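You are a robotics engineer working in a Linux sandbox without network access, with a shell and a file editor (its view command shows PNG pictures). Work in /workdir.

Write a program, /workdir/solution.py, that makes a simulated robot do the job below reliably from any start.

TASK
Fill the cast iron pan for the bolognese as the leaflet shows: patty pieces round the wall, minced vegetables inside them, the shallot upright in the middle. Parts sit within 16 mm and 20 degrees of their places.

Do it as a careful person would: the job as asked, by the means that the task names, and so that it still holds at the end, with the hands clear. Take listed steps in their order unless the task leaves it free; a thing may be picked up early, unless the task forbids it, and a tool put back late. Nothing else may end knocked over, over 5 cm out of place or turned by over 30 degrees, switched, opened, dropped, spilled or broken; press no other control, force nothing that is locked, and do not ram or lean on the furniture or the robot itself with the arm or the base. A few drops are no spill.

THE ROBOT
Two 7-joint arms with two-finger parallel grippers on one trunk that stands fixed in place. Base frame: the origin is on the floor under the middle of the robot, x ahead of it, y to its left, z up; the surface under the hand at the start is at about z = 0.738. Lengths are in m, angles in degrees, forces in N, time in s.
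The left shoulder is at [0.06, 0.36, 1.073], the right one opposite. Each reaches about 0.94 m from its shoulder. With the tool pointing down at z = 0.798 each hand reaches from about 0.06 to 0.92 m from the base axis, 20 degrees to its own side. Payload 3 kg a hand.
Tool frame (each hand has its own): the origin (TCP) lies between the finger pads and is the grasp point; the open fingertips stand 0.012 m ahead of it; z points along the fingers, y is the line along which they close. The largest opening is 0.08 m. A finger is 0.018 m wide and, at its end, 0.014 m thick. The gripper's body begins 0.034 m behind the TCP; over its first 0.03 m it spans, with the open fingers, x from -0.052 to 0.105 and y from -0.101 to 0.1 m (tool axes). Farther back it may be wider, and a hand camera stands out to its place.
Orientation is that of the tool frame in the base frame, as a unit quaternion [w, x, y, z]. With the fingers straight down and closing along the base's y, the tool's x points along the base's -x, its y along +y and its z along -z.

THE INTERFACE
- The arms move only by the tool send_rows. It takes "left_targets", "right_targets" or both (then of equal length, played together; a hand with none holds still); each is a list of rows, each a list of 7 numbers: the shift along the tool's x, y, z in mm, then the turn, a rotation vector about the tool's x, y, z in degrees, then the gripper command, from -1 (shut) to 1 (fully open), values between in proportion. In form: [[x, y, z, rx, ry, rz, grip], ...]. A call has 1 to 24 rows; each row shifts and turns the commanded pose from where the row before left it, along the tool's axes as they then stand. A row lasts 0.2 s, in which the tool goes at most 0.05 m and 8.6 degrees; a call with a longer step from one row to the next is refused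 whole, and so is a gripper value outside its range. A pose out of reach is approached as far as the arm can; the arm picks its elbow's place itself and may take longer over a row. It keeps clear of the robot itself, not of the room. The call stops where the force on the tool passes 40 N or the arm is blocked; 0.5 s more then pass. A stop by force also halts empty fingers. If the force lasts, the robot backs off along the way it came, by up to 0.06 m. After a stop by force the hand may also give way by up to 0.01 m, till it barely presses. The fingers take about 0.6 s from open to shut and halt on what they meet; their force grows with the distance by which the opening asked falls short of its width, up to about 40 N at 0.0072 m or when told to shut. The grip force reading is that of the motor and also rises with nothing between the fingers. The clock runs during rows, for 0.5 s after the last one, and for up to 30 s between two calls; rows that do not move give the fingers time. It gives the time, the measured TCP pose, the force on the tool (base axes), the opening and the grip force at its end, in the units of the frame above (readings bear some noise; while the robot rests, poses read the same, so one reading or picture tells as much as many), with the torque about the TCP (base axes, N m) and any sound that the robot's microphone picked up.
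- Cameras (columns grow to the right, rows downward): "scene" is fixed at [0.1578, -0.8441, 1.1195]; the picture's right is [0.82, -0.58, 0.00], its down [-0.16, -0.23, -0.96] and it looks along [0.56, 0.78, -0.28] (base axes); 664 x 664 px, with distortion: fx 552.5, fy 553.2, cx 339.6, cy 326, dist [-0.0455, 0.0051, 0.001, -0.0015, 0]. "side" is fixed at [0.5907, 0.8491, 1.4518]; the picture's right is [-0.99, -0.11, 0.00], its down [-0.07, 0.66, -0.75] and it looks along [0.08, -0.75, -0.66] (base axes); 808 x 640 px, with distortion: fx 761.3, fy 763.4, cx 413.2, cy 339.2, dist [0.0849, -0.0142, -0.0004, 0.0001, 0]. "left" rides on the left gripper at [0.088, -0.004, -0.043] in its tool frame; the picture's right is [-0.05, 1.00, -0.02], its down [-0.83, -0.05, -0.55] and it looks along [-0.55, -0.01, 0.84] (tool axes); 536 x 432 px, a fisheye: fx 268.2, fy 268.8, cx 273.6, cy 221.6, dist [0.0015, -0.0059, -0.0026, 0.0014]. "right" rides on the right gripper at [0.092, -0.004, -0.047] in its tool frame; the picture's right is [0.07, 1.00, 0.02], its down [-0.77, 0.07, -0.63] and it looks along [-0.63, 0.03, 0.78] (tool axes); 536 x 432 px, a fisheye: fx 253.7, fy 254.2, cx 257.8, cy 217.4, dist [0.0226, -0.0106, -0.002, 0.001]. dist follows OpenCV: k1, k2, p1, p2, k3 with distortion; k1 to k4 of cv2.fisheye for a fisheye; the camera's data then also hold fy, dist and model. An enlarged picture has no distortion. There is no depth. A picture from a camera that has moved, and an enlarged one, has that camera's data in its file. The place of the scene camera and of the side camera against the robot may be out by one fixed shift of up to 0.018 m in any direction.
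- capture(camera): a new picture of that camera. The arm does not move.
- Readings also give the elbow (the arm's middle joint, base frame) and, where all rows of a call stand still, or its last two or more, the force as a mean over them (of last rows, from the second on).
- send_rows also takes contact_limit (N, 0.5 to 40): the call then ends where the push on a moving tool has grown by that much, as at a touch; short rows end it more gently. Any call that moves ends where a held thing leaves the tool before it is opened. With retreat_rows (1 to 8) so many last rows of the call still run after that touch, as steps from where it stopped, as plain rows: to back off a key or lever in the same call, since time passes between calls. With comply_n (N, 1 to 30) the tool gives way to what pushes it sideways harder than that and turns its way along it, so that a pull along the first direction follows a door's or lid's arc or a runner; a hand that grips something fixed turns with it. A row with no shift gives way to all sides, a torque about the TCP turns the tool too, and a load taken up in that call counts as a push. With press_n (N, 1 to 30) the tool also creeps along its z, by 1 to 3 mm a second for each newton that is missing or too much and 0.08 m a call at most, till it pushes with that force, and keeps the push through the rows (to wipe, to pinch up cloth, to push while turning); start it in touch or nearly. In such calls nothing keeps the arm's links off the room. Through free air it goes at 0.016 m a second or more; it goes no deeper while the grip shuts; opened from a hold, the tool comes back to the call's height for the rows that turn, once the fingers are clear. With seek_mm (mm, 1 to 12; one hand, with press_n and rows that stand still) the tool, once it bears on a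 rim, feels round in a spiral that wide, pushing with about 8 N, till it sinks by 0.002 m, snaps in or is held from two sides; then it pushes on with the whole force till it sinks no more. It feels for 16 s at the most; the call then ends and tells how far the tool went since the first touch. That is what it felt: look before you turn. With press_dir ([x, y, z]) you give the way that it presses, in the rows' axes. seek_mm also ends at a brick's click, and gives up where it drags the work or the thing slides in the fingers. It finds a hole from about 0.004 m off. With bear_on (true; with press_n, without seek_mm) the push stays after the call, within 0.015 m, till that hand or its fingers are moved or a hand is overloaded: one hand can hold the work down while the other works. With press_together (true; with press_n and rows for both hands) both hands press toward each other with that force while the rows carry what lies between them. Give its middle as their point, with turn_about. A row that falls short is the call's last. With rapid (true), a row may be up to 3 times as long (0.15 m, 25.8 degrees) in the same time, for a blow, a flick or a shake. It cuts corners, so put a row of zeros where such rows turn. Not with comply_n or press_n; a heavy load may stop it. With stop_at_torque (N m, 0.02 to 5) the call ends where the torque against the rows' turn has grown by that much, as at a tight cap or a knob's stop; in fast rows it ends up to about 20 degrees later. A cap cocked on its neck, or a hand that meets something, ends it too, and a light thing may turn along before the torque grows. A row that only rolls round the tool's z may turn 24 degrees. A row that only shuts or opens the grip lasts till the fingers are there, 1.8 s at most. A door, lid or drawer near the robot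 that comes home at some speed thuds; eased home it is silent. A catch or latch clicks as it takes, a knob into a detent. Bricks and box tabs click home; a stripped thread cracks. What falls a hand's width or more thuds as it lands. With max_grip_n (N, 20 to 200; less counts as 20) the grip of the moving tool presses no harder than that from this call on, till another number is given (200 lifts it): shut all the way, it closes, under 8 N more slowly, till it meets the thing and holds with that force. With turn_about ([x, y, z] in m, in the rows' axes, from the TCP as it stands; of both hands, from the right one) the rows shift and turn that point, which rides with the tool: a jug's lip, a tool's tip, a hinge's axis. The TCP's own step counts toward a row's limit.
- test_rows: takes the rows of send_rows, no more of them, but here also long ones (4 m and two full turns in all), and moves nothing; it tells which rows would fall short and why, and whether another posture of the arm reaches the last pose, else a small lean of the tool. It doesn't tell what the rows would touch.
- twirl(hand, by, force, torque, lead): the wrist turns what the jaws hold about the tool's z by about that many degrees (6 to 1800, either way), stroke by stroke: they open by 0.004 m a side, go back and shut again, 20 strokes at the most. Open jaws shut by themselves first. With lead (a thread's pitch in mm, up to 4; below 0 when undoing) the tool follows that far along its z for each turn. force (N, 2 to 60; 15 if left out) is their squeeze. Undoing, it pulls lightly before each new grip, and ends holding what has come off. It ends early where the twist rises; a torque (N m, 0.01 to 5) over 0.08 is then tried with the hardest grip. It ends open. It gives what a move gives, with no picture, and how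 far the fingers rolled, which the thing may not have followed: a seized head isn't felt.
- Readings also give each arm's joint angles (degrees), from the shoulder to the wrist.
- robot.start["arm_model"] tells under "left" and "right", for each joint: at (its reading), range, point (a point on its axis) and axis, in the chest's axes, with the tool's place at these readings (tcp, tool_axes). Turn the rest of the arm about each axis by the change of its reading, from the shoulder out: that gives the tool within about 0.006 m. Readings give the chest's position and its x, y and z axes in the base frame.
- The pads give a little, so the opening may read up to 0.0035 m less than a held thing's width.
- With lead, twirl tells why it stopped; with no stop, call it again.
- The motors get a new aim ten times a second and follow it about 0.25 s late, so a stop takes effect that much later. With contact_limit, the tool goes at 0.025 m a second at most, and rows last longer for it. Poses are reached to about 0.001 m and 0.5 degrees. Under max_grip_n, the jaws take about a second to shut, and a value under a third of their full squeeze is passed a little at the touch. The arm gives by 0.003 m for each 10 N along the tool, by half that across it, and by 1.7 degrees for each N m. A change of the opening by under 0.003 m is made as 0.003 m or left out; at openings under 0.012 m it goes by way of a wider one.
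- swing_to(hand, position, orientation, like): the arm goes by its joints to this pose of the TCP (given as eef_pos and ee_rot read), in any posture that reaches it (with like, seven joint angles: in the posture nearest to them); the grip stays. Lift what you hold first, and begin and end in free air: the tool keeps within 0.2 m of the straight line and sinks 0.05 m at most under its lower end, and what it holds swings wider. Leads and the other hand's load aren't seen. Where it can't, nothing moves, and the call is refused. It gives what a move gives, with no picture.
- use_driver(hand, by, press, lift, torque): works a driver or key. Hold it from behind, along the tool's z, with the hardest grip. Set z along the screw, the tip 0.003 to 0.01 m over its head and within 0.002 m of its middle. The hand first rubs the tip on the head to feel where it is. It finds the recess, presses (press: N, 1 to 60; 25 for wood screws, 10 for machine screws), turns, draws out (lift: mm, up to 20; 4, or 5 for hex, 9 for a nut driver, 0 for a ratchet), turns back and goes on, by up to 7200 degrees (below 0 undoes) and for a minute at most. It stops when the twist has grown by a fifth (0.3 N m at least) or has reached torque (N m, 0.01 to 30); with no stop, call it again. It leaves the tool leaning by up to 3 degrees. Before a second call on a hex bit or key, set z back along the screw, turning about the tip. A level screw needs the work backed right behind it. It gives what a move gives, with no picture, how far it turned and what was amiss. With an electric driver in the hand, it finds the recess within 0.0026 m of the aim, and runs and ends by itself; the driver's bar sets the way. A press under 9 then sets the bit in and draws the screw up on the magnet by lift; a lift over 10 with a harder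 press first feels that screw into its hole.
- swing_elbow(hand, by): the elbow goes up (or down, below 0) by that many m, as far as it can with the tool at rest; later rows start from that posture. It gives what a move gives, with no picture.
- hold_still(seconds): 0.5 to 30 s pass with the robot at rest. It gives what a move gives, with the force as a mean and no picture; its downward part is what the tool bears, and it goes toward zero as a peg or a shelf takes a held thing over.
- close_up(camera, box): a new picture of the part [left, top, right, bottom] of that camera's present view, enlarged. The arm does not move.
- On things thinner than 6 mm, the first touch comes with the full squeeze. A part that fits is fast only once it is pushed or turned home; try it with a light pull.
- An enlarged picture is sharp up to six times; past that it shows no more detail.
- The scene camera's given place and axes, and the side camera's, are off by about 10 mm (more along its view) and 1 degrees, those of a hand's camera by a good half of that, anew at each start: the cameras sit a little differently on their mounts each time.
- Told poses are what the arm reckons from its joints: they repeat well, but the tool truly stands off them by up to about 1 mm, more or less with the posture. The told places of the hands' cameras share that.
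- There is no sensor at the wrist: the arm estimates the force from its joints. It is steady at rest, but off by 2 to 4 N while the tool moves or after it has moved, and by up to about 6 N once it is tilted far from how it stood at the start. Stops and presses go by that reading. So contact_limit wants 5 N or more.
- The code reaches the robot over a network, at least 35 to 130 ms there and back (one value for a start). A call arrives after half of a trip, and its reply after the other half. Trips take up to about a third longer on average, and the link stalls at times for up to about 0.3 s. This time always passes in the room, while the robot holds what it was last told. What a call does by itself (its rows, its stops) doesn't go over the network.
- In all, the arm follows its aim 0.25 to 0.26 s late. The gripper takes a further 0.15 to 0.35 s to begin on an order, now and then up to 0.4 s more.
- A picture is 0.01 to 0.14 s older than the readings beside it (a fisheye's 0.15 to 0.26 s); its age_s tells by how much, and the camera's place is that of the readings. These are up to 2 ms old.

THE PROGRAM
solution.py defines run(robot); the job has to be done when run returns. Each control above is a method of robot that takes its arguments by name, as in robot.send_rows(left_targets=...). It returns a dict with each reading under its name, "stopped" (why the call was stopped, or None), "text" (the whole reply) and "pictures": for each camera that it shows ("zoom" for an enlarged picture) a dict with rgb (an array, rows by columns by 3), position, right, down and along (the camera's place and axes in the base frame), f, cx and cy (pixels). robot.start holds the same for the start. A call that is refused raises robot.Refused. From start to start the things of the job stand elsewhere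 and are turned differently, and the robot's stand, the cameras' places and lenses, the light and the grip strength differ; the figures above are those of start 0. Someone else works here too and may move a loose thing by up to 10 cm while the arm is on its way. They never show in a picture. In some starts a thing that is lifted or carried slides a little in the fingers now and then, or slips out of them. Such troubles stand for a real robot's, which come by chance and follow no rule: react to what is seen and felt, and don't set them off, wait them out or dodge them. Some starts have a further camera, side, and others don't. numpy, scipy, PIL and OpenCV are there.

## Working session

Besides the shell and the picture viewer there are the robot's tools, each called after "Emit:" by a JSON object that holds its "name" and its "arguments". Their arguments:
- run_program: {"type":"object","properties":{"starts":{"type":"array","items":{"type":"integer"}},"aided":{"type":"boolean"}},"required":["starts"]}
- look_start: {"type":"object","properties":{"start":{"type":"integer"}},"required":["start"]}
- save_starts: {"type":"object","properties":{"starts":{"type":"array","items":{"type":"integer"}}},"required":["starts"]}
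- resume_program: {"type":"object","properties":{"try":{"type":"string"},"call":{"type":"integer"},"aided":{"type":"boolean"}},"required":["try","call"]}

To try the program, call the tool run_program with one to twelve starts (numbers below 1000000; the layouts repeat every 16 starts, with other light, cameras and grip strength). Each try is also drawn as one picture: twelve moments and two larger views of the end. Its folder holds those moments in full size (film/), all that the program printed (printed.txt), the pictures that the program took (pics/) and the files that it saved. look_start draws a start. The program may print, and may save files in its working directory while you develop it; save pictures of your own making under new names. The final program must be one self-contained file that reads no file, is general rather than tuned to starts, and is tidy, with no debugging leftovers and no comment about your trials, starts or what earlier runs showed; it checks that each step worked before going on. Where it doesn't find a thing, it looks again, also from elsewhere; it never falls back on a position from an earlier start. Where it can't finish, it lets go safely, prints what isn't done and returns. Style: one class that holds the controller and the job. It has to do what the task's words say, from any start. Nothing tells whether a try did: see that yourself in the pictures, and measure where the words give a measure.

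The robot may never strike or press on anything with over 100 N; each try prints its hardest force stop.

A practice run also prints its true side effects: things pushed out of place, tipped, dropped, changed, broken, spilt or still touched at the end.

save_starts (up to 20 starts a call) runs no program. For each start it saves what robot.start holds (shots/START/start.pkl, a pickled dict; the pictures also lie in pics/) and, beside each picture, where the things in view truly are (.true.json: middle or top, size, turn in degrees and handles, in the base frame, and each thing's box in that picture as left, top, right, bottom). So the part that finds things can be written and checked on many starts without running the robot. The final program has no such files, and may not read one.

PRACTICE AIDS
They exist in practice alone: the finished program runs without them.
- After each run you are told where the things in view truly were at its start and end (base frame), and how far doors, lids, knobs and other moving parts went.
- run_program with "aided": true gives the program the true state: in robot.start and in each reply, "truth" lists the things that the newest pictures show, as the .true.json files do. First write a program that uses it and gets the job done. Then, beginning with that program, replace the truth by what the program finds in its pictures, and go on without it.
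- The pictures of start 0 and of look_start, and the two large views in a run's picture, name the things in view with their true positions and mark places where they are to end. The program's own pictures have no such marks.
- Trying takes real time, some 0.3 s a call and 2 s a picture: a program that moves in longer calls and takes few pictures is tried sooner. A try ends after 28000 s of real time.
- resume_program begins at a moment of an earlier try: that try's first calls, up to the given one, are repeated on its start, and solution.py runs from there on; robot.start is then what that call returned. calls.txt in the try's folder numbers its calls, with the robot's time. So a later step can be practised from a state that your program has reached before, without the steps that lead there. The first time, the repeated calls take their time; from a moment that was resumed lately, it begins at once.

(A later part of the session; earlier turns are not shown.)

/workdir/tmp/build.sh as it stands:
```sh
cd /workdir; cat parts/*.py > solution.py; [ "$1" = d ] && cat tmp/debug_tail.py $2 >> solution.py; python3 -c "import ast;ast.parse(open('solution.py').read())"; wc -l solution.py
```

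View /workdir/tmp/a.png

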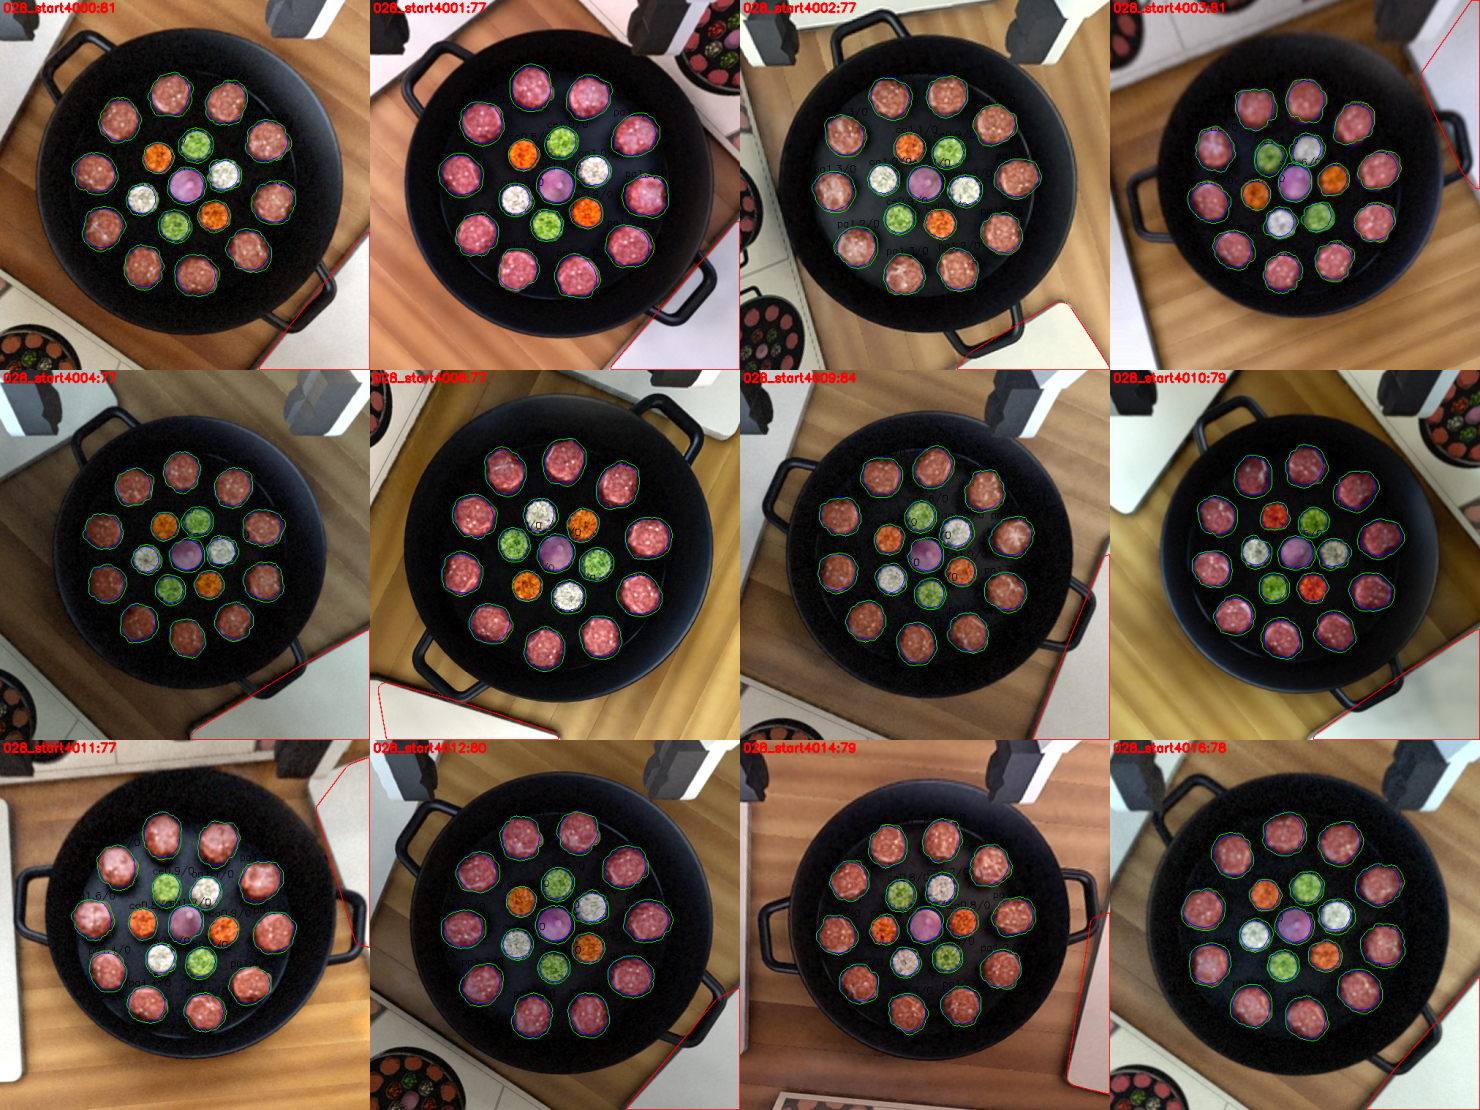

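```bash
cd /workdir; sh tmp/build.sh; awk 'length>100' solution.py | wc -l; python3 -m pyflakes solution.py 2>&1 | head; sed -n 1,480p solution.py
```

```text
1398 solution.py
0
python3.13: No module named pyflakes
"""Fill the cast iron pan as the leaflet shows.

The hand cameras find the pan, the leaflet and the food in stereo pairs. Each piece is taken
with a light pinch, set down on its place and looked at again. Lengths are in m and angles in
degrees, unless a name says otherwise.
"""
from collections import Counter
from itertools import product
from types import SimpleNamespace

import cv2
import numpy as np
from scipy.ndimage import gaussian_filter
from scipy.optimize import least_squares, linear_sum_assignment
from scipy.spatial import ConvexHull
from scipy.spatial.transform import Rotation

UP = np.array([0.0, 0.0, 1.0])
FLAT = np.array([1.0, 1.0, 0.0])
SIDE = {"right": -1, "left": 1}
SHOULDER = {hand: np.array([0.06, 0.36 * side, 1.073]) for hand, side in SIDE.items()}

# Boxes in the tool frame as (low corner, high corner); a finger's y counts from its pad.
FINGER = np.array([[(-0.009, 0, -0.007), (0.009, 0.014, 0.0125)],
                   [(-0.0105, 0, -0.016), (0.0105, 0.021, -0.011)],
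                   [(-0.0105, 0, -0.037), (0.0105, 0.026, -0.02)]])
PALM = np.array([[(-0.019, -0.101, -0.06), (0.019, 0.101, -0.0365)],
                 [(-0.027, -0.101, -0.11), (0.027, 0.101, -0.08)],
                 [(-0.052, -0.025, -0.082), (-0.026, 0.025, -0.046)],
                 [(0.07, -0.016, -0.066), (0.098, 0.016, -0.047)],
                 [(0.03, -0.016, -0.09), (0.113, 0.016, -0.066)],
                 [(-0.045, -0.045, -0.3), (0.045, 0.045, -0.12)]])
# The wrist's motor, from the end of the arm: ahead, to the right and along the tool.
WRIST = np.array([(-0.14, -0.06, -0.05), (-0.04, 0.13, 0.05)])

# The leaflet's steps: kind, distance from the middle in pan radii, angle from a handle.
STEPS = (
    [("patty", 0.705, angle) for angle in range(0, 360, 72)],
    [("patty", 0.705, angle) for angle in range(36, 360, 72)],
    [(kind, 0.315, 60 * i) for i, kind in enumerate(("carrot", "celery", "onion") * 2)],
    [("shallot", 0.0, 0)],
)

# Outlines of the food about its upright axis: (radius, height) in pan radii.
DRUM = np.array([(0, -1), (0.85, -1), (1, -0.6), (1, 0.6), (0.85, 1), (0, 1)])
BULB = np.array([(0, -1), (0.62, -1), (0.96, -0.62), (1, 0.13), (0.92, 0.29), (0.17, 1), (0, 1)])
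OUTLINES = {"patty": DRUM * (0.143, 0.082), "shallot": BULB * (0.1215, 0.17),
            **dict.fromkeys(("carrot", "celery", "onion"), DRUM * (0.107, 0.075))}

# Hue range and saturation range of the food in log chromaticity, against the white boards.
COLOURS = {"patty": ((-40, 17), (0.36, 1.25)), "shallot": ((10, 60), (0.3, 2.0)),
           "carrot": ((-78, -13), (1.0, 4.0)), "celery": ((-130, -88), (0.5, 4.0)),
           "onion": ((-180, 180), (0.0, 0.28))}

# Ways to hold a piece: the hand's lean from its axis, its roll (90 takes it by the faces), the
# TCP's height over its middle, how far back along the fingers the TCP stays to gain reach or
# room, and how much worse than the best this is.
LEANS, REACHING = range(-36, 67, 6), (-36, -30, -24, *range(24, 79, 6))
GRASPS = [(lean, 0, rise, short, cost + (lean / 25) ** 2)
          for leans, rise, short, cost in (
              (LEANS, 0.006, 0, 0), (LEANS, 0.0095, 0, 0.8), (LEANS, 0.0125, 0, 6),
              (REACHING, 0.006, 0.012, 3), (REACHING, 0.0095, 0.012, 5),
              ((72, 78), 0.002, 0.016, 8), ((72, 78), 0.002, 0.019, 16))
          for lean in leans] + [(90, roll, 0, 0.009, 0) for roll in (-90, 90)]

LYING_SLOPE = 0.18      # of the shallot's axis when it lies on its side
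RIM_HEIGHT = 0.414      # in pan radii
RIM_BEVEL = 0.0017
PAN_BOTTOM = 0.005
BOARD_TOP = 0.010
CRUISE = 0.11           # least height of a travelling TCP over the table
JAW_STEP = 0.003        # the jaws' smallest move
PINCH = 1.15            # N; carries a piece and is far from denting it
TOUCH = 0.33            # N; more than empty jaws read on average
NEAR, FAR = 0.16, 0.28  # camera distances for one piece and for many


class Record(SimpleNamespace):
    """Named values; a record equals only itself."""
    __eq__, __hash__ = object.__eq__, object.__hash__

    def but(self, **changes):
        return Record(**{**vars(self), **changes})


class Setback(Exception):
    """A step did not work out."""


class PanMoved(Setback):
    """The pan has to be found anew."""


# A picture that the arithmetic cannot make sense of is a setback like any other.
TROUBLES = (Setback, ValueError, IndexError, RuntimeError, cv2.error)


def unit(v):
    return v / np.linalg.norm(v, axis=-1, keepdims=True)


def heading(angle):
    """Level unit vectors at these angles from the base's x."""
    angle = np.radians(angle)
    return np.stack([np.cos(angle), np.sin(angle), np.zeros_like(angle)], -1)


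def bearing(v):
    return np.degrees(np.arctan2(v[..., 1], v[..., 0]))


def wrapped(angle):
    return (angle + 180) % 360 - 180


def apart(a, b):
    """Distance as seen from above."""
    return np.sqrt((a[..., 0] - b[..., 0]) ** 2 + (a[..., 1] - b[..., 1]) ** 2)


def dot(a, b):
    return (a * b).sum(-1)


def tilt(axis):
    return np.degrees(np.arccos(np.clip(axis[..., 2], -1, 1)))


def tilting(axis):
    """Rotation vector that takes the vertical to this axis."""
    return heading(bearing(axis) + 90) * np.radians(tilt(axis))[..., None]


def yawing(angle):
    return Rotation.from_rotvec(np.multiply.outer(angle, UP), degrees=True)


def attitude(yaw, lean, roll=0):
    """Fingers down, rolled, leant forward (camera up), then turned about the vertical."""
    angles = np.stack(np.broadcast_arrays(yaw, 180 + lean, roll), -1)
    return Rotation.from_euler("ZYZ", angles, degrees=True)


def box_edges(low, high, spacing):
    """Points along the edges of a box."""
    axes = [np.linspace(a, b, round((b - a) / spacing + 1.5)) for a, b in zip(low, high)]
    grid = np.stack(np.meshgrid(*axes), -1).reshape(-1, 3)
    return grid[((grid == low) | (grid == high)).sum(1) >= 2]


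def outside(*gaps):
    """Distance from a block, given how far beyond each of its faces; below 0 inside."""
    gaps = np.stack(gaps)
    return np.sqrt((np.maximum(gaps, 0) ** 2).sum(0)) + np.minimum(gaps.max(0), 0)


def penalty(value, easy, limit):
    """A cost that grows from the easy value to the limit and is endless past it."""
    share = np.maximum((value - easy) / (limit - easy), 0)
    return np.where(share > 1, np.inf, 8 * share ** 2)


def blur(image, sigma):
    return cv2.GaussianBlur(image.astype(np.float32), (0, 0), sigma)


def grown(mask, pixels):
    """The mask widened by so many pixels, or narrowed if they are below 0."""
    disc = cv2.getStructuringElement(cv2.MORPH_ELLIPSE, (2 * round(abs(pixels)) + 1,) * 2)
    return (cv2.dilate if pixels > 0 else cv2.erode)(mask.astype(np.uint8), disc) > 0


class PanFiller:
    """The controller of both arms and the job."""

    def __init__(self, robot):
        self.robot = robot
        self.state = robot.start
        self.grip = dict.fromkeys(SIDE, 1.0)
        self.parked = dict.fromkeys(SIDE, False)
        self.camera = {hand: self.camera_on_tool(hand) for hand in SIDE}
        self.mount_error = {hand: np.zeros(6) for hand in SIDE}
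        self.white = {}
        self.table = 0.738
        self.pan = self.leaflet = self.board = None
        self.pieces = []
        self.fresh = []
        self.last_spot = None
        self.leeway = 0.009
        self.unfound = 0
        self.setbacks = 0
        self.chance = np.random.default_rng(0)

    # ---------------------------------------------------------------- arms

    def pose(self, hand):
        w, *xyz = self.state[f"{hand}_ee_rot"]
        return np.array(self.state[f"{hand}_eef_pos"]), Rotation.from_quat([*xyz, w])

    def opening(self, hand):
        return self.state[f"{hand}_gripper_width"]

    @staticmethod
    def to_polar(hand, position, rotation):
        """Poses as radius, bearing and height from the shoulder, two tilts and the twist."""
        angle = bearing(position - SHOULDER[hand])
        local = yawing(-angle) * rotation
        swing = tilting(-local.apply(UP))
        twist = bearing((Rotation.from_rotvec(-swing) * local).apply([-1, 0, 0]))
        return np.stack([apart(position, SHOULDER[hand]), angle, position[..., 2], swing[..., 0],
                         swing[..., 1], wrapped(twist + 45 * SIDE[hand])], -1)

    @staticmethod
    def from_polar(hand, polar):
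        radius, angle, height, *swing, twist = polar.T
        position = SHOULDER[hand] * FLAT + heading(angle) * radius[:, None] + UP * height[:, None]
        swing = Rotation.from_rotvec(np.stack([*swing, 0 * twist], -1))
        return position, yawing(angle) * swing * attitude(twist - 45 * SIDE[hand], 0)

    def twist(self, hand):
        return self.to_polar(hand, *self.pose(hand))[5]

    @staticmethod
    def posture(hand, position, rotation):
        """Distance from shoulder to wrist, the wrist's bend and its roll, with the elbow up."""
        upper, fore = 0.3266, 0.3928
        x, y, z = np.moveaxis(rotation.as_matrix(), -1, 0)
        forearm = flange = position - 0.207 * z - SHOULDER[hand]
        for _ in range(3):
            offset = unit(forearm - dot(forearm, z)[..., None] * z)
            wrist = flange - 0.088 * offset
            span = np.linalg.norm(wrist, axis=-1)
            cosine = np.minimum((span ** 2 + fore ** 2 - upper ** 2) / (2 * span * fore), 1)
            slope = (np.arcsin(wrist[..., 2] / span) - np.arccos(cosine) - 0.2116)[..., None]
            forearm = np.cos(slope) * heading(bearing(wrist)) + np.sin(slope) * UP
        bend = np.arccos(dot(forearm, z)) * np.sign(dot(offset, wrist * FLAT))
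        roll = np.degrees(np.arctan2(-dot(offset, y), -dot(offset, x)))
        return span, np.degrees(bend), wrapped(roll + 45 * SIDE[hand])

    def path(self, hand, corners, stride=0.045):
        """Poses a row apart along these polar corners."""
        polar = [corners[:1]]
        for start, end in zip(corners, corners[1:]):
            position, rotation = self.from_polar(hand, np.linspace(start, end, 11))
            shift = np.linalg.norm(np.diff(position, axis=0), axis=1).max() / stride
            turn = np.degrees((rotation[:-1].inv() * rotation[1:]).magnitude().max()) / 8
            polar.append(np.linspace(start, end, int(10 * max(shift, turn) + 1.999))[1:])
        return self.from_polar(hand, np.vstack([*polar, corners[-1], corners[-1]]))

    def order(self, control, **arguments):
        try:
            self.state = control(**arguments)
        except self.robot.Refused as refusal:
            raise Setback(f"a move was refused: {refusal}") from refusal

    def send(self, hand, steps, **options):
        """Play these steps with the present grip; tells why the arm stopped, if it did."""
        rows = [[*map(float, step), self.grip[hand]] for step in steps]
        for first in range(0, len(rows), 24):
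            self.order(self.robot.send_rows, **{f"{hand}_targets": rows[first:first + 24]},
                       **options)
            if self.state["stopped"]:
                break
        return self.state["stopped"]

    def follow(self, hand, position, rotation, **options):
        back = rotation[:-1].inv()
        return self.send(hand, np.c_[1000 * back.apply(np.diff(position, axis=0)),
                                     (back * rotation[1:]).as_rotvec(degrees=True)], **options)

    def move(self, hand, position, rotation, stride=0.045, **options):
        corners = [self.to_polar(hand, *pose) for pose in (self.pose(hand), (position, rotation))]
        return self.follow(hand, *self.path(hand, np.array(corners), stride), **options)

    def creep(self, hand, position, rotation, stride=0.004):
        """Move slowly and stop at a touch; tells how far short of the goal the hand is."""
        self.move(hand, position, rotation, stride, contact_limit=6)
        return self.shortfall(hand, position)

    def shortfall(self, hand, position):
        return np.linalg.norm(self.pose(hand)[0] - position)

    def route(self, hand, goal):
        """A path up, over and down, drawn in as far as the room and the wrist call for."""
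        ends = np.array([self.to_polar(hand, *self.pose(hand)), goal])
        lifted = ends.copy()
        lifted[:, 2] = np.maximum(ends[:, 2], self.table + CRUISE)
        routes = []
        for radius in (1.0, 0.78, 0.72, 0.66, 0.6, 0.54):
            for kept_tilt in (1.0, 0.5, 0.0):
                inner = lifted * (1, 1, 1, kept_tilt, kept_tilt, 1)
                inner[:, 0] = np.minimum(inner[:, 0], radius)
                poses = self.path(hand, np.array([ends[0], lifted[0], *inner, lifted[1], ends[1]]))
                span, bend, roll = self.posture(hand, *poses)
                faults = [(span.max() - 0.705) / 0.005, (25 - bend.min()) / 4,
                          (abs(roll).max() - 160) / 4]
                if self.leaflet:
                    room = self.off_room(self.hand_points(hand, *poses, self.opening(hand)))
                    if room.min() < min(room[0].min() - 0.002, 0):
                        continue
                    faults.append((0.025 - room.min()) / 0.005)
                routes.append((np.maximum(faults, 0).sum() + len(span) / 30, poses))
        if not routes:
            raise Setback(f"the {hand} hand has no clear way")
        return min(routes, key=lambda route: route[0])[1]

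    def travel(self, hand, position, rotation, tolerance=0.02):
        """Go to a pose in free air, with the other arm out of the way."""
        for other in SIDE:
            if other != hand:
                self.park(other)
        self.parked[hand] = False
        if self.shortfall(hand, position) > 0.2:
            self.mend_posture(hand)
        stop = self.follow(hand, *self.route(hand, self.to_polar(hand, position, rotation)))
        if not stop and self.shortfall(hand, position) > tolerance:
            stop = self.move(hand, position, rotation)
        if stop or self.shortfall(hand, position) > tolerance:
            raise Setback(f"the {hand} hand did not get there: {stop or 'out of reach'}")

    def mend_posture(self, hand):
        """Bring an elbow that has drifted aside back up, and unwind a twisted shoulder."""
        sideways = heading(bearing(self.pose(hand)[0] - SHOULDER[hand]) + 90)
        elbow = self.state[f"{hand}_elbow"] - SHOULDER[hand]
        if abs(elbow @ sideways) > 0.4 * elbow[2] + 0.01:
            self.order(self.robot.swing_elbow, hand=hand, by=0.15)
        if abs(self.state[f"{hand}_joint angles"][2]) > 95:
            self.withdraw(hand, 0.5, 0, 1.05)
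            self.order(self.robot.swing_to, hand=hand, position=self.state[f"{hand}_eef_pos"],
                       orientation=self.state[f"{hand}_ee_rot"],
                       like=[0, 0, 0, 130, 0, 50, self.state[f"{hand}_joint angles"][6]])

    def withdraw(self, hand, radius, angle, height):
        """Go to a place in free air with the fingers down."""
        goal = (radius, angle * SIDE[hand], height, 0, 0, self.twist(hand))
        if self.follow(hand, *self.route(hand, goal)):
            raise Setback(f"the {hand} hand was stopped on its way back")

    def park(self, hand):
        """Wait high up and drawn in, where the other hand never works."""
        if not self.parked[hand]:
            self.mend_posture(hand)
            self.withdraw(hand, 0.39, 23, 1.0)
            self.parked[hand] = True

    def wait(self, seconds):
        self.order(self.robot.hold_still, seconds=seconds)

    def set_opening(self, hand, width):
        self.grip[hand] = float(min(width / 0.04 - 1, 1))
        if self.send(hand, np.zeros((1, 6))):
            self.wait(1.0)

    def squeeze(self, hand, readings):
        """Mean grip force over the present reading and further ones."""
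        forces = [self.state[f"{hand}_finger_force"]]
        while len(forces) < readings:
            self.wait(0.5)
            forces.append(self.state[f"{hand}_finger_force"])
        return np.mean(forces)

    def holding(self, hand):
        return self.squeeze(hand, 1) > PINCH or self.squeeze(hand, 6) > TOUCH

    def pinch(self, hand, width):
        """Close to about this width, then little by little until a light force is felt.

        An order for two thirds of a step is carried out as a whole one. The opening asked thus
        stays above the one reached, and the jaws do not bear down on the soft food. The more a
        piece yields, the less force is taken to be enough.
        """
        aim, enough = width, PINCH
        while aim > width - 0.0065:
            for _ in range(round((self.opening(hand) - aim) / JAW_STEP)):
                self.set_opening(hand, self.opening(hand) - 0.00205)
                if self.squeeze(hand, 1) > PINCH:
                    break
            felt = self.squeeze(hand, 4)
            if felt > enough:
                return True
            enough *= 0.72 if felt > TOUCH else 1
            aim = min(aim, self.opening(hand) - (0.0009 if felt > TOUCH else 0.0015))
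            self.set_opening(hand, aim + JAW_STEP + 0.004)
            self.set_opening(hand, aim + JAW_STEP)
        return False

    # ---------------------------------------------------------------- pictures

    @staticmethod
    def remounted(view, error):
        """The view with its camera shifted and turned on its bracket."""
        axes = Rotation.from_rotvec(error[3:]).as_matrix() @ view.axes
        return view.but(eye=view.eye + error[:3] @ view.axes, axes=axes)

    @staticmethod
    def as_view(picture):
        return Record(
            rgb=picture["rgb"].astype(np.float32), eye=np.array(picture["position"]),
            axes=np.array([picture[key] for key in ("right", "down", "along")]),
            focal=np.array([picture["f"], picture.get("fy", picture["f"])]),
            middle=np.array([picture["cx"], picture["cy"]]),
            fisheye=picture["dist"] if picture.get("model") == "fisheye" else None)

    @staticmethod
    def project(view, points):
        local = (points - view.eye) @ view.axes.T
        slope = local[..., :2] / np.maximum(local[..., 2:], 1e-3)
        if view.fisheye is not None:
            radius = np.linalg.norm(slope, axis=-1, keepdims=True) + 1e-9
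            angle = np.arctan(radius)
            slope = slope * angle * np.polyval([*view.fisheye[::-1], 1], angle ** 2) / radius
        return np.clip(slope * view.focal + view.middle, -5000, 5000).astype(np.float32)

    def camera_on_tool(self, hand):
        """A hand's camera with its place and axes in the tool frame."""
        camera = self.as_view(self.robot.start["pictures"][hand])
        position, rotation = self.pose(hand)
        camera.eye = rotation.inv().apply(camera.eye - position)
        camera.axes = rotation.inv().apply(camera.axes)
        return camera

    def hand_view(self, hand, picture, finger_margin):
        """A hand camera's picture, with a mask of what the lens and the fingers leave free."""
        view = self.remounted(self.as_view(picture), self.mount_error[hand])
        view.free = np.ones(view.rgb.shape[:2], np.uint8)
        if view.fisheye is not None:
            rows, columns = np.indices(view.free.shape) - view.middle[::-1, None, None]
            view.free[np.hypot(rows, columns) > 0.51 * view.free.shape[1]] = 0
        position, rotation = self.pose(hand)
        for low, high in FINGER + (0, self.opening(hand) / 2, 0):
            box = np.where(list(np.ndindex(2, 2, 2)), low - finger_margin, high + finger_margin)
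            for corners in (box, box * (1, -1, 1)):
                pixels = self.project(view, position + rotation.apply(corners)).astype(np.int32)
                cv2.fillConvexPoly(view.free, cv2.convexHull(pixels), 0)
        return view

    def capture(self, hand):
        margin = 0.004 if self.mount_error[hand].any() else 0.012
        return self.hand_view(hand, self.robot.capture(camera=hand)["pictures"][hand], margin)

    def close_up(self, hand, spot, half_angle):
        position, rotation = self.pose(hand)
        camera = self.remounted(self.camera[hand], self.mount_error[hand])
        half = int(camera.focal[0] * np.radians(half_angle))
        middle = self.project(camera, rotation.inv().apply(spot - position)).astype(int)
        middle = np.clip(middle, half, np.array(camera.rgb.shape[1::-1]) - half)
        reply = self.robot.close_up(camera=hand, box=np.r_[middle - half, middle + half].tolist())
        return self.hand_view(hand, reply["pictures"]["zoom"], 0.002)

    def plan_view(self, view, middle, half, step, angle=0.0, normal=UP):
        """The picture redrawn on a square in space, its columns running along that angle."""
        axes = np.array([heading(angle), np.cross(normal, heading(angle))])
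        ticks = np.arange(-half, half, step)
        points = middle + ticks[None, :, None] * axes[0] + ticks[:, None, None] * axes[1]
        pixels = self.project(view, points)
        rgb = cv2.remap(view.rgb, pixels, None, cv2.INTER_LINEAR, borderMode=cv2.BORDER_REPLICATE)
        seen = cv2.remap(view.free, pixels, None, cv2.INTER_NEAREST) > 0
        return Record(rgb=rgb, seen=seen, points=points, axes=axes, normal=normal, step=step,
                      eye=view.eye)

    @staticmethod
    def on_plan(plan, points):
        """Where these points show in a plan view, in its pixels."""
        corner, normal, rays = plan.points[0, 0], plan.normal, points - plan.eye
        hits = plan.eye + rays * ((corner - plan.eye) @ normal / (rays @ normal))[..., None]
        return (hits - corner) @ plan.axes.T / plan.step

    @staticmethod
    def detail(plan, widest):
        """Fine structure of a plan view, free of its brightness."""
        grey = np.log(plan.rgb.mean(-1) + 0.15 * plan.rgb.mean() + 2)
        return np.clip(128 + 160 * (blur(grey, 0.7) - blur(grey, widest)), 0, 255).astype(np.uint8)

    @staticmethod
    def chroma(rgb):
        level = np.log(rgb + 0.02 * rgb.max(-1, keepdims=True) + 1)
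        return level[..., [0, 2]] - level[..., [1]]

    def white_of(self, plans):
        """The colour that a white board has in these plan views of it."""
```

```bash
cd /workdir; sed -n 481,900p solution.py
```

```text
        pixels = np.vstack([plan.rgb[plan.seen] for plan in plans])
        pixels = pixels[pixels.sum(1) >= np.median(pixels.sum(1))]
        blueness = self.chroma(pixels) @ (-1, 1)
        white = np.median(pixels[blueness >= np.percentile(blueness, 70)], axis=0)
        return white / white.mean()

    def matches(self, first, second):
        """The same corners in two plan views, as points on their plane."""
        images = [self.detail(plan, 12) for plan in (first, second)]
        shared = grown(first.seen & second.seen, -12).astype(np.uint8)
        here = cv2.goodFeaturesToTrack(blur(images[0], 1.2), 120, 0.02, 7, mask=shared, blockSize=9)
        if here is None:
            return np.zeros((2, 0, 3))
        window = dict(winSize=(25, 25), maxLevel=3)
        there, found, _ = cv2.calcOpticalFlowPyrLK(*images, here, None, **window)
        back, refound, _ = cv2.calcOpticalFlowPyrLK(*images[::-1], there, None, **window)
        good = (found & refound > 0) & (np.linalg.norm(here - back, axis=-1) < 0.5)
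        return first.points[0, 0] + np.array([here[good], there[good]]) @ first.axes * first.step

    def fit_mount(self, views):
        """The bracket error that makes views taken from one spot agree."""
        middle = views[0].eye * FLAT + (self.table + 0.025) * UP
        error = np.zeros(6)

        def disagreement(guess, pairs):
            gaps = []
            for pair in pairs:
                hits = []
                for view, rays in pair:
                    view = self.remounted(view, guess)
                    rays = rays @ view.axes
                    hits.append(view.eye + rays * (middle[2] - view.eye[2]) / rays[:, 2:])
                gaps.append((hits[0] - hits[1])[:, :2].ravel())
            return 1000 * np.concatenate(gaps)

        for loss in ("soft_l1", "cauchy", "cauchy"):
            moved = [self.remounted(view, error) for view in views]
            plans = [self.plan_view(view, middle, 0.24, 0.001) for view in moved]
            pairs = [[(views[i], (points - moved[i].eye) @ moved[i].axes.T)
                      for i, points in zip((0, k), self.matches(plans[0], plans[k]))]
                     for k in range(1, len(views))]
            if sum(len(pair[0][1]) >= 8 for pair in pairs) < 2:
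                raise Setback("too little in view to calibrate a hand camera")
            fit = least_squares(disagreement, error, args=(pairs,), loss=loss, f_scale=0.5,
                                x_scale=0.01)
            error = fit.x
        if np.median(abs(fit.fun)) > 0.8:
            raise Setback("a hand camera's calibration does not fit")
        return error

    def stereo(self, views, middle, half, step):
        """Plan views of a pair, and the point in space that each pixel of the first shows."""
        baseline = views[1].eye - views[0].eye
        first, second = plans = [self.plan_view(view, middle, half, step, bearing(baseline))
                                 for view in views]
        images = [self.detail(plan, 6) for plan in plans]
        matcher = cv2.StereoSGBM_create(
            -48, 128, 5, P1=200, P2=1000, disp12MaxDiff=1, preFilterCap=63, uniquenessRatio=10,
            speckleWindowSize=150, speckleRange=1, mode=cv2.STEREO_SGBM_MODE_HH)
        padded = [np.pad(image, ((0, 0), (80, 48)), constant_values=128) for image in images]
        shift = matcher.compute(*padded)[:, 80:-48].astype(np.float32) / 16
        rows, columns = np.indices(shift.shape, np.float32)
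        warped = cv2.remap(images[1], columns - shift, rows, cv2.INTER_LINEAR)
        seen = cv2.remap(second.seen.astype(np.uint8), columns - shift, rows, cv2.INTER_NEAREST)
        a, b = (image - blur(image, 3) for image in (images[0], warped))
        likeness = blur(a * b, 3) / np.sqrt(blur(a * a, 3) * blur(b * b, 3) + 16)
        sure = (likeness > 0.5) & (shift > -48) & first.seen & (seen > 0)
        span = np.linalg.norm(baseline)
        depth = span / np.maximum(span + shift * step, 0.1 * span)
        points = first.eye + (first.points - first.eye) * depth[..., None]
        return Record(plans=plans, points=points, sure=sure, step=step, middle=middle)

    # ---------------------------------------------------------------- pan and leaflet

    def rim_level(self, radius):
        return self.table + RIM_HEIGHT * radius

    def redness(self, view, points):
        """Log of the red channel at rows and columns of points (the iron has least); NaN unseen."""
        pixels = self.project(view, points)
        red = np.log(blur(view.rgb[..., 0], 0.7) + 0.15 * view.rgb[..., 0].mean() + 1)
        seen = cv2.remap(view.free, pixels, None, cv2.INTER_NEAREST) > 0
        return np.where(seen, cv2.remap(red, pixels, None, cv2.INTER_LINEAR), np.nan)

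    def spot_pan(self, view):
        """Rough middle and radius of the best dark circle of a pan's size."""
        step = 0.003
        plan = self.plan_view(view, np.array([0.68, 0, self.rim_level(0.14)]), 0.54, step)
        red = self.redness(view, plan.points)
        slopes = [np.clip(np.nan_to_num(slope), -0.15, 0.15) for slope in np.gradient(blur(red, 1))]
        offsets = np.indices((121, 121)) - 60.0
        distance = np.hypot(*offsets) + 1e-9
        found = []
        for radius in np.arange(0.12, 0.166, 0.004):
            ring = abs(distance - radius / step) < 1.5
            score = sum(cv2.filter2D(slope, -1, ring * offset / distance / ring.sum())
                        for slope, offset in zip(slopes, offsets))
            score[abs(plan.points[..., 0] - 0.68) > 0.25] = 0
            found.append((score.max(), plan.points.reshape(-1, 3)[score.argmax()], radius))
        return max(found, key=lambda circle: circle[0])[1:]

    def rim_points(self, view, middle, radius, reach):
        """Edge points near a supposed rim, for the directions in which it is in view."""
        spokes = heading(np.arange(0, 360, 2.0))
        middle = middle * FLAT + (self.rim_level(radius) - 0.002) * UP
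        radii = radius + np.arange(-reach, reach, 0.0005)
        red = self.redness(view, middle + spokes[:, None] * radii[:, None])
        rise = red[:, 6:] - red[:, :-6]
        usable = ~np.isnan(rise).any(1) & (spokes @ (view.eye - middle) < radius)
        return middle + spokes[usable] * radii[3 + rise[usable].argmax(1), None]

    def fit_pan(self, view):
        """The pan's middle, radius and handle angle in a view from above."""
        middle, radius = self.spot_pan(view)
        for reach in (0.02, 0.01, 0.008):
            edge = self.rim_points(view, middle, radius, reach)
            if len(edge) < 70:
                raise Setback("the pan is not in view")
            fit = least_squares(lambda x: 1000 * (apart(edge[:, :2], x[:2]) - x[2]),
                                [*middle[:2], radius], loss="cauchy", f_scale=100 * reach)
            middle, radius = fit.x * FLAT, fit.x[2]
        if np.mean(abs(fit.fun) < 1.5) < 0.55:
            raise Setback("the pan's rim is not found")
        radius += RIM_BEVEL
        return Record(middle=middle, radius=radius, angle=self.handle_angle(view, middle, radius))

    def handle_angle(self, view, middle, radius):
        """Bearing of the right handle: where two dark loops stand opposite each other."""
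        angles = np.arange(-180, 180, 0.5)
        outward, across = heading(angles)[:, None], heading(angles + 90)[:, None]
        middle = middle + (self.rim_level(radius) - 0.006) * UP

        def along_loop(growth):
            legs = [(out, side * (0.23 + growth)) for out in (1.07, 1.1, 1.13) for side in (-1, 1)]
            bar = [(1.19 + growth, side) for side in np.linspace(-0.16, 0.16, 9)]
            out, side = radius * np.array(legs + bar).T[..., None]
            return self.redness(view, middle + out * outward + side * across)

        contrast = np.minimum(along_loop(-0.08), along_loop(0.08)) - along_loop(0)
        score = np.clip(np.nan_to_num(contrast), -0.2, 0.5).mean(1).reshape(2, -1).sum(0)
        return angles[gaussian_filter(score, 2, mode="wrap").argmax()]

    def fit_leaflet(self, views, pan):
        """The slanting card behind the pan: the middle of its foot, its axes and half width."""
        middle = pan.middle + (0.28, 0, self.table + 0.06)
        scan = self.stereo(views, middle, 0.36, 0.0015)
        points = scan.points[scan.sure]
        points = points[(abs(points[:, 2] - self.table - 0.1) < 0.085)
                        & (apart(points, pan.middle) > pan.radius + 0.01)
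                        & (apart(points, middle) < 0.32)]
        if len(points) < 500:
            raise Setback("the leaflet is not in view")
        triples = points[self.chance.integers(len(points), size=(3, 400))]
        normals = unit(np.cross(triples[1] - triples[0], triples[2] - triples[0]) + 1e-12)
        close = abs(points @ normals.T - dot(triples[0], normals)) < 0.004
        card = points[close[:, np.argmax(close.sum(0) * (abs(abs(normals[:, 2]) - 0.6) < 0.3))]]
        normal = np.linalg.svd(card - card.mean(0), full_matrices=False)[2][2]
        normal *= np.sign(normal[2])
        across = unit(np.cross(normal, UP))
        slope = np.cross(across, normal)
        foot = card.mean(0) - slope * (card[:, 2].mean() - self.table) / slope[2]
        ends = []
        for outward in (across, -across):
            marks = np.percentile((card - foot) @ outward, 99) + np.arange(-0.04, 0.03, 0.001)
            grid = foot + marks[:, None, None] * outward + np.linspace(0.01, 0.1)[:, None] * slope
            rgb = cv2.remap(views[0].rgb, self.project(views[0], grid), None, cv2.INTER_LINEAR)
            warmth = np.median(self.chroma(rgb) @ (1, -1), axis=1)
            ends.append(foot + outward * marks[3 + np.argmax(warmth[6:] - warmth[:-6])])
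        return Record(foot=np.mean(ends, 0), axes=np.array([across, slope, normal]),
                      half=apart(*ends) / 2)

    # ---------------------------------------------------------------- food

    def outline(self, kind):
        return OUTLINES[kind] * self.pan.radius

    def size(self, kind):
        """Radius and half height."""
        return self.outline(kind).max(0)

    def surface(self, piece):
        """Points on rings round a piece."""
        radii, heights = self.outline(piece.kind)[1:-1].T[..., None, None]
        ring = Rotation.from_rotvec(tilting(piece.axis)).apply(heading(np.arange(0, 360, 20.0)))
        return (piece.middle + radii * ring + heights * piece.axis).reshape(-1, 3)

    def depth_outside(self, piece, points):
        """About how far these points lie outside a piece."""
        outline = self.outline(piece.kind)
        normals = unit(np.diff(outline, axis=0)) @ [[0, -1], [1, 0]]
        along = (points - piece.middle) @ piece.axis
        across = np.linalg.norm(points - piece.middle - along[:, None] * piece.axis, axis=1)
        return (np.c_[across, along] @ normals.T - dot(outline[1:], normals)).max(1)

    def overlaps(self, piece, others):
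        return any(self.depth_outside(other, piece.middle[None])[0] < 0.006 for other in others)

    def in_pan(self, piece):
        return apart(piece.middle, self.pan.middle) < self.pan.radius

    def over_floor(self, piece):
        """Height of a piece's lowest point over the pan, the table or a board."""
        levels = self.table + np.array([PAN_BOTTOM] if self.in_pan(piece) else [0, BOARD_TOP])
        return min(self.surface(piece)[:, 2].min() - levels, key=abs)

    def silhouette(self, plan, piece):
        mask = np.zeros(plan.seen.shape, np.uint8)
        pixels = np.round(self.on_plan(plan, self.surface(piece))).astype(np.int32)
        return cv2.fillConvexPoly(mask, cv2.convexHull(pixels), 1) > 0

    def in_view(self, scan, piece):
        """Whether both views show all of a piece; seen from aside, the pan glares too much."""
        if self.in_pan(piece) and not self.in_pan(scan):
            return False
        for plan in scan.plans:
            pixels = self.on_plan(plan, self.surface(piece)).astype(int)
            if (pixels.min() < 4 or pixels.max() >= len(plan.seen) - 4
                    or plan.seen[pixels[:, 1], pixels[:, 0]].mean() < 0.97
                    or self.sight_room(piece.middle, plan.eye) < 0.008):
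                return False
        return True

    def describe(self, plan, white):
        """Give each pixel its chromaticity and a bin of colour and roughness."""
        plan.rgb = plan.rgb / white
        plan.chroma = self.chroma(blur(plan.rgb, 1.2))
        grey = plan.rgb.mean(-1)
        roughness = blur(abs(blur(grey, 0.8) - blur(grey, 2)), 1.5) / grey.mean()
        bins = np.dstack([(plan.chroma + (0.6, 1.6)) / (0.06, 0.08),
                          2.5 * np.log(roughness + 1e-6) + 14]).astype(int)
        plan.bins = np.ravel_multi_index(np.moveaxis(bins, -1, 0), (32, 30, 12), mode="clip")

    def contour(self, plan, piece):
        """Edge pixels of what looks like the inside of a supposed piece, and how it stands out."""
        mm = 0.001 / plan.step
        mask = self.silhouette(plan, piece)
        left, top, width, height = cv2.boundingRect(mask.astype(np.uint8))
        corner = np.maximum(np.array([left, top]) - round(12 * mm), 0)
        window = np.s_[corner[1]:top + height + round(12 * mm),
                       corner[0]:left + width + round(12 * mm)]
        mask, bins = mask[window], plan.bins[window]
        core, around = grown(mask, -2 * mm), ~grown(mask, 3 * mm)

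        def share(region):
            counts = np.bincount(bins[region], minlength=32 * 30 * 12) / (region.sum() + 1)
            return gaussian_filter(counts.reshape(32, 30, 12), 0.8).ravel()[bins] + 1e-7

        odds = blur(1 / (1 + share(around) / share(core)), mm)
        alike = (odds > 0.5) & grown(mask, 6 * mm) | grown(mask, -8 * mm)
        alike = grown(grown(alike, -6 * mm), 6 * mm).astype(np.uint8)
        edges, _ = cv2.findContours(alike, cv2.RETR_EXTERNAL, cv2.CHAIN_APPROX_SIMPLE)
        if not (edges and core.any() and around.any()):
            return None, 0.0
        contrast = odds[core].mean() - odds[around & grown(mask, 8 * mm)].mean()
        return max(edges, key=cv2.contourArea)[:, 0] + corner, contrast

    def excess_mm(self, plan, piece, contour):
        """How far a piece reaches beyond a contour, all round.

        Contours come out too wide against the dark iron, and for the onion, which stands out
        by its roughness alone.
        """
        spokes = heading(np.arange(0, 360, 15.0))[:, :2].T
        reach = (self.on_plan(plan, self.surface(piece)) @ spokes).max(0)
        excess = 1000 * plan.step * (reach - (contour @ spokes).max(0))
        halo = (1, 3) if self.in_pan(piece) else (0, 2 * (piece.kind == "onion"))
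        return excess + np.clip(-excess.mean(), *halo)

    @staticmethod
    def colour_misfit(kind, chroma):
        hue, saturation = bearing(chroma), np.linalg.norm(chroma, axis=-1)
        hues, saturations = COLOURS[kind]
        return (abs(hue - np.clip(hue, *hues)) / 10
                + 4 * abs(np.log((np.clip(saturation, *saturations) + 0.1) / (saturation + 0.1))))

    def fit_piece(self, scan, piece):
        """Fit a supposed piece to the stereo points and to its contour in both views.

        The shallot is too smooth to give true points; it keeps its tilt and rests on a floor.
        """
        bulb = piece.kind == "shallot"

        def shifted(x):
            axis = (yawing(3 * x[3]).apply(piece.axis) if bulb else
                    Rotation.from_rotvec(tilting(piece.axis)).apply(unit(np.append(x[3:], 20))))
            return piece.but(middle=piece.middle + x[:3] / 1000, axis=axis, doubt=np.inf)

        def misfits_mm(x):
            guess = shifted(x)
            afloat = 2000 * self.over_floor(guess) if bulb else 0
            return ([self.excess_mm(plan, guess, edge) for plan, edge in zip(scan.plans, contours)]
                    + [1000 * self.depth_outside(guess, points), np.append(0.1 * x, afloat)])

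        for tolerance in (3.0, 1.5, 1.0):
            contours, contrasts = zip(*(self.contour(plan, piece) for plan in scan.plans))
            if min(contrasts) < 0.2:
                return shifted(np.zeros(5))
            core = grown(self.silhouette(scan.plans[0], piece), -0.002 / scan.step)
            stride = core.sum() // 150 + 1
            points = scan.points[core & scan.sure & (not bulb)][::stride]
            piece = shifted(least_squares(lambda x: np.concatenate(misfits_mm(x)), np.zeros(5),
                                          loss="cauchy", f_scale=tolerance, x_scale=5.0,
                                          max_nfev=8).x)
        *edges, depths, _ = (np.minimum(abs(part), 4) for part in misfits_mm(np.zeros(5)))
        piece.doubt = (np.mean(edges) + 0.5 * depths.sum() / (len(depths) + 1)
                       + 4 * max(0, 0.8 - np.mean(contrasts))
                       + self.colour_misfit(piece.kind, np.median(scan.plans[0].chroma[core], 0))
                       + 200 * max(0, self.table - 0.006 - self.surface(piece)[:, 2].min())
                       + np.clip(250 * abs(self.over_floor(piece)) - 1, 0, 1.2))
        if bulb:
            piece.doubt += 0.8
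        else:
            piece.doubt += 6 * max(0, 0.45 - np.sum(depths < 2.5) * stride / core.sum())
            piece.axis *= np.copysign(1, piece.axis[2])
        piece.doubt += 0.3 * (tilt(piece.axis) > 40)
        return piece

    def identify(self, scan, patch):
        """The piece that best explains what shows in this patch of the first view, if any."""
        plan = scan.plans[0]
        points = scan.points[patch & scan.raised]
        kinds = [kind for kind in COLOURS
                 if np.percentile(self.colour_misfit(kind, plan.chroma[patch]), 30) < 1]
        best = Record(doubt=np.inf)
        for axis in (UP, *unit(heading(np.arange(30, 360, 60.0)) + LYING_SLOPE * UP)):
            for kind in kinds:
                radius, half = self.size(kind)
                if kind == "shallot":
                    middle = plan.points[patch].mean(0)
                elif len(points) > 10 and axis[1] >= 0:
                    middle = np.median(points, 0) - (half if axis is UP else radius) * UP
                else:
                    continue
                piece = self.fit_piece(scan, Record(kind=kind, middle=middle, axis=axis))
                best = min(best, piece, key=lambda fit: fit.doubt)
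            if not 1.7 < best.doubt < 5.5:
                break
        return best if best.doubt < 3.2 and self.in_view(scan, best) else None

    def settle(self, piece, others):
        """Stand a piece flat, if it nearly does or if nothing could hold it up at a slant."""
        gap = self.over_floor(piece.but(axis=UP))
        surface = self.surface(piece)
        room = np.minimum(self.off_food(surface, others), self.off_pan(surface)).min()
        unpropped = self.in_pan(piece) and room > 0.003 and gap < 0.0035
        lumpy = piece.kind == "patty" and abs(gap) < 0.0022
        if tilt(piece.axis) < (40 if lumpy or unpropped else 11 * (abs(gap) < 0.0055)):
            piece.middle, piece.axis = piece.middle - gap * UP, UP

    def find_pieces(self, scan, white):
        """All the food that a scan shows: the known pieces anew, then whatever else stands out."""
        for plan in scan.plans:
            self.describe(plan, white)
        plan = scan.plans[0]
        height = scan.points[..., 2] - self.table
        scan.raised = scan.sure & (height > 0.016) & (height < 0.07) & ~self.fixed(scan.points)
        red, blue = np.moveaxis(plan.chroma, -1, 0)
        purple = (red > 0.25) & (blue > 0) & plan.seen & ~self.fixed(plan.points)
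        light = blur(plan.rgb.max(-1), 2)
        iron = (((light < 0.26 * np.percentile(light, 97)) | (not self.in_pan(scan)))
                & (apart(plan.points, self.pan.middle) < self.pan.radius))
        promise = blur((scan.raised | purple) & ~iron, 0.007 / scan.step)
        hidden = [piece for piece in self.pieces if not self.in_view(scan, piece)]
        fits = [self.fit_piece(scan, piece) for piece in self.pieces if piece not in hidden]
        fits = [piece for piece in fits if piece.doubt < 3.2 and tilt(piece.axis) < 40]
        known = [piece for piece in fits if piece.kind != "shallot"
                 and (self.in_pan(piece) or piece.doubt < 1.6)]
        for piece in [piece for piece in known if piece.doubt < 2.3] + hidden:
            promise[grown(self.silhouette(plan, piece), 0.005 / scan.step)] = 0
        while promise.max() > 0.35:
            distance = apart(plan.points, plan.points.reshape(-1, 3)[promise.argmax()])
            promise[distance < 0.016] = 0
            piece = self.identify(scan, distance < 0.011)
            if piece:
                fits.append(piece)
                promise[grown(self.silhouette(plan, piece), 0.005 / scan.step)] = 0
        pieces = []
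        for piece in sorted(fits, key=lambda fit: fit.doubt - 0.5 * (fit in known)):
            if not self.overlaps(piece, pieces + (hidden if piece.doubt > 2 else [])):
                pieces.append(piece)
        for piece in pieces:
            self.settle(piece, [other for other in pieces + hidden if other is not piece])
        return pieces

    def find_board(self, plan):
        """Lines round as much of a white board as a plan view shows; None if there is none."""
        warmth, light = plan.chroma @ (1, -1), plan.rgb.mean(-1)
        white = ((warmth < 0.35) & plan.seen & ~self.fixed(plan.points)
                 & (apart(plan.points, self.pan.middle) > self.pan.radius + 0.02))
        for piece in self.pieces:
            white &= ~grown(self.silhouette(plan, piece), 4)
        if white.any():
            white &= warmth < np.average(warmth[white], weights=light[white] ** 4 + 1) + 0.13
        white = grown(grown(white, -0.008 / plan.step), 0.008 / plan.step)
        if not white.any():
            return None
        labels = cv2.connectedComponents(white.astype(np.uint8))[1]
        rays = plan.points[labels == np.bincount(labels[white], light[white]).argmax()] - plan.eye
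        top = plan.eye + rays * (self.table + BOARD_TOP - plan.eye[2]) / rays[:, 2:]
        return ConvexHull(top[:, :2]).equations
    # ---------------------------------------------------------------- clearances

    @staticmethod
    def hand_points(hand, position, rotation, opening):
        """Points along the edges of the hand and the wrist, for each of these poses."""
        finger = np.vstack([box_edges(*box, 0.007) for box in FINGER])
        finger = finger + np.reshape(opening, (-1, 1, 1)) * (0, 0.5, 0)
        palm = np.vstack([box_edges(*box, 0.018) for box in PALM])
        points = [position[:, None] + part @ rotation.inv().as_matrix()
                  for part in (finger, finger * (1, -1, 1), palm)]
        along = rotation.apply(UP)
        flange = position - 0.207 * along
        axle = unit(np.cross(along, flange - SHOULDER[hand]))
        frame = np.stack([np.cross(axle, along), axle, along], 1)
        wrist = flange[:, None] + box_edges(*WRIST, 0.1) @ frame
        return np.hstack([*points, wrist]).astype(np.float32)

    def off_room(self, points):
        """Distance from the leaflet, the wall and sill behind it, and what flanks the work."""
        card = self.leaflet
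```

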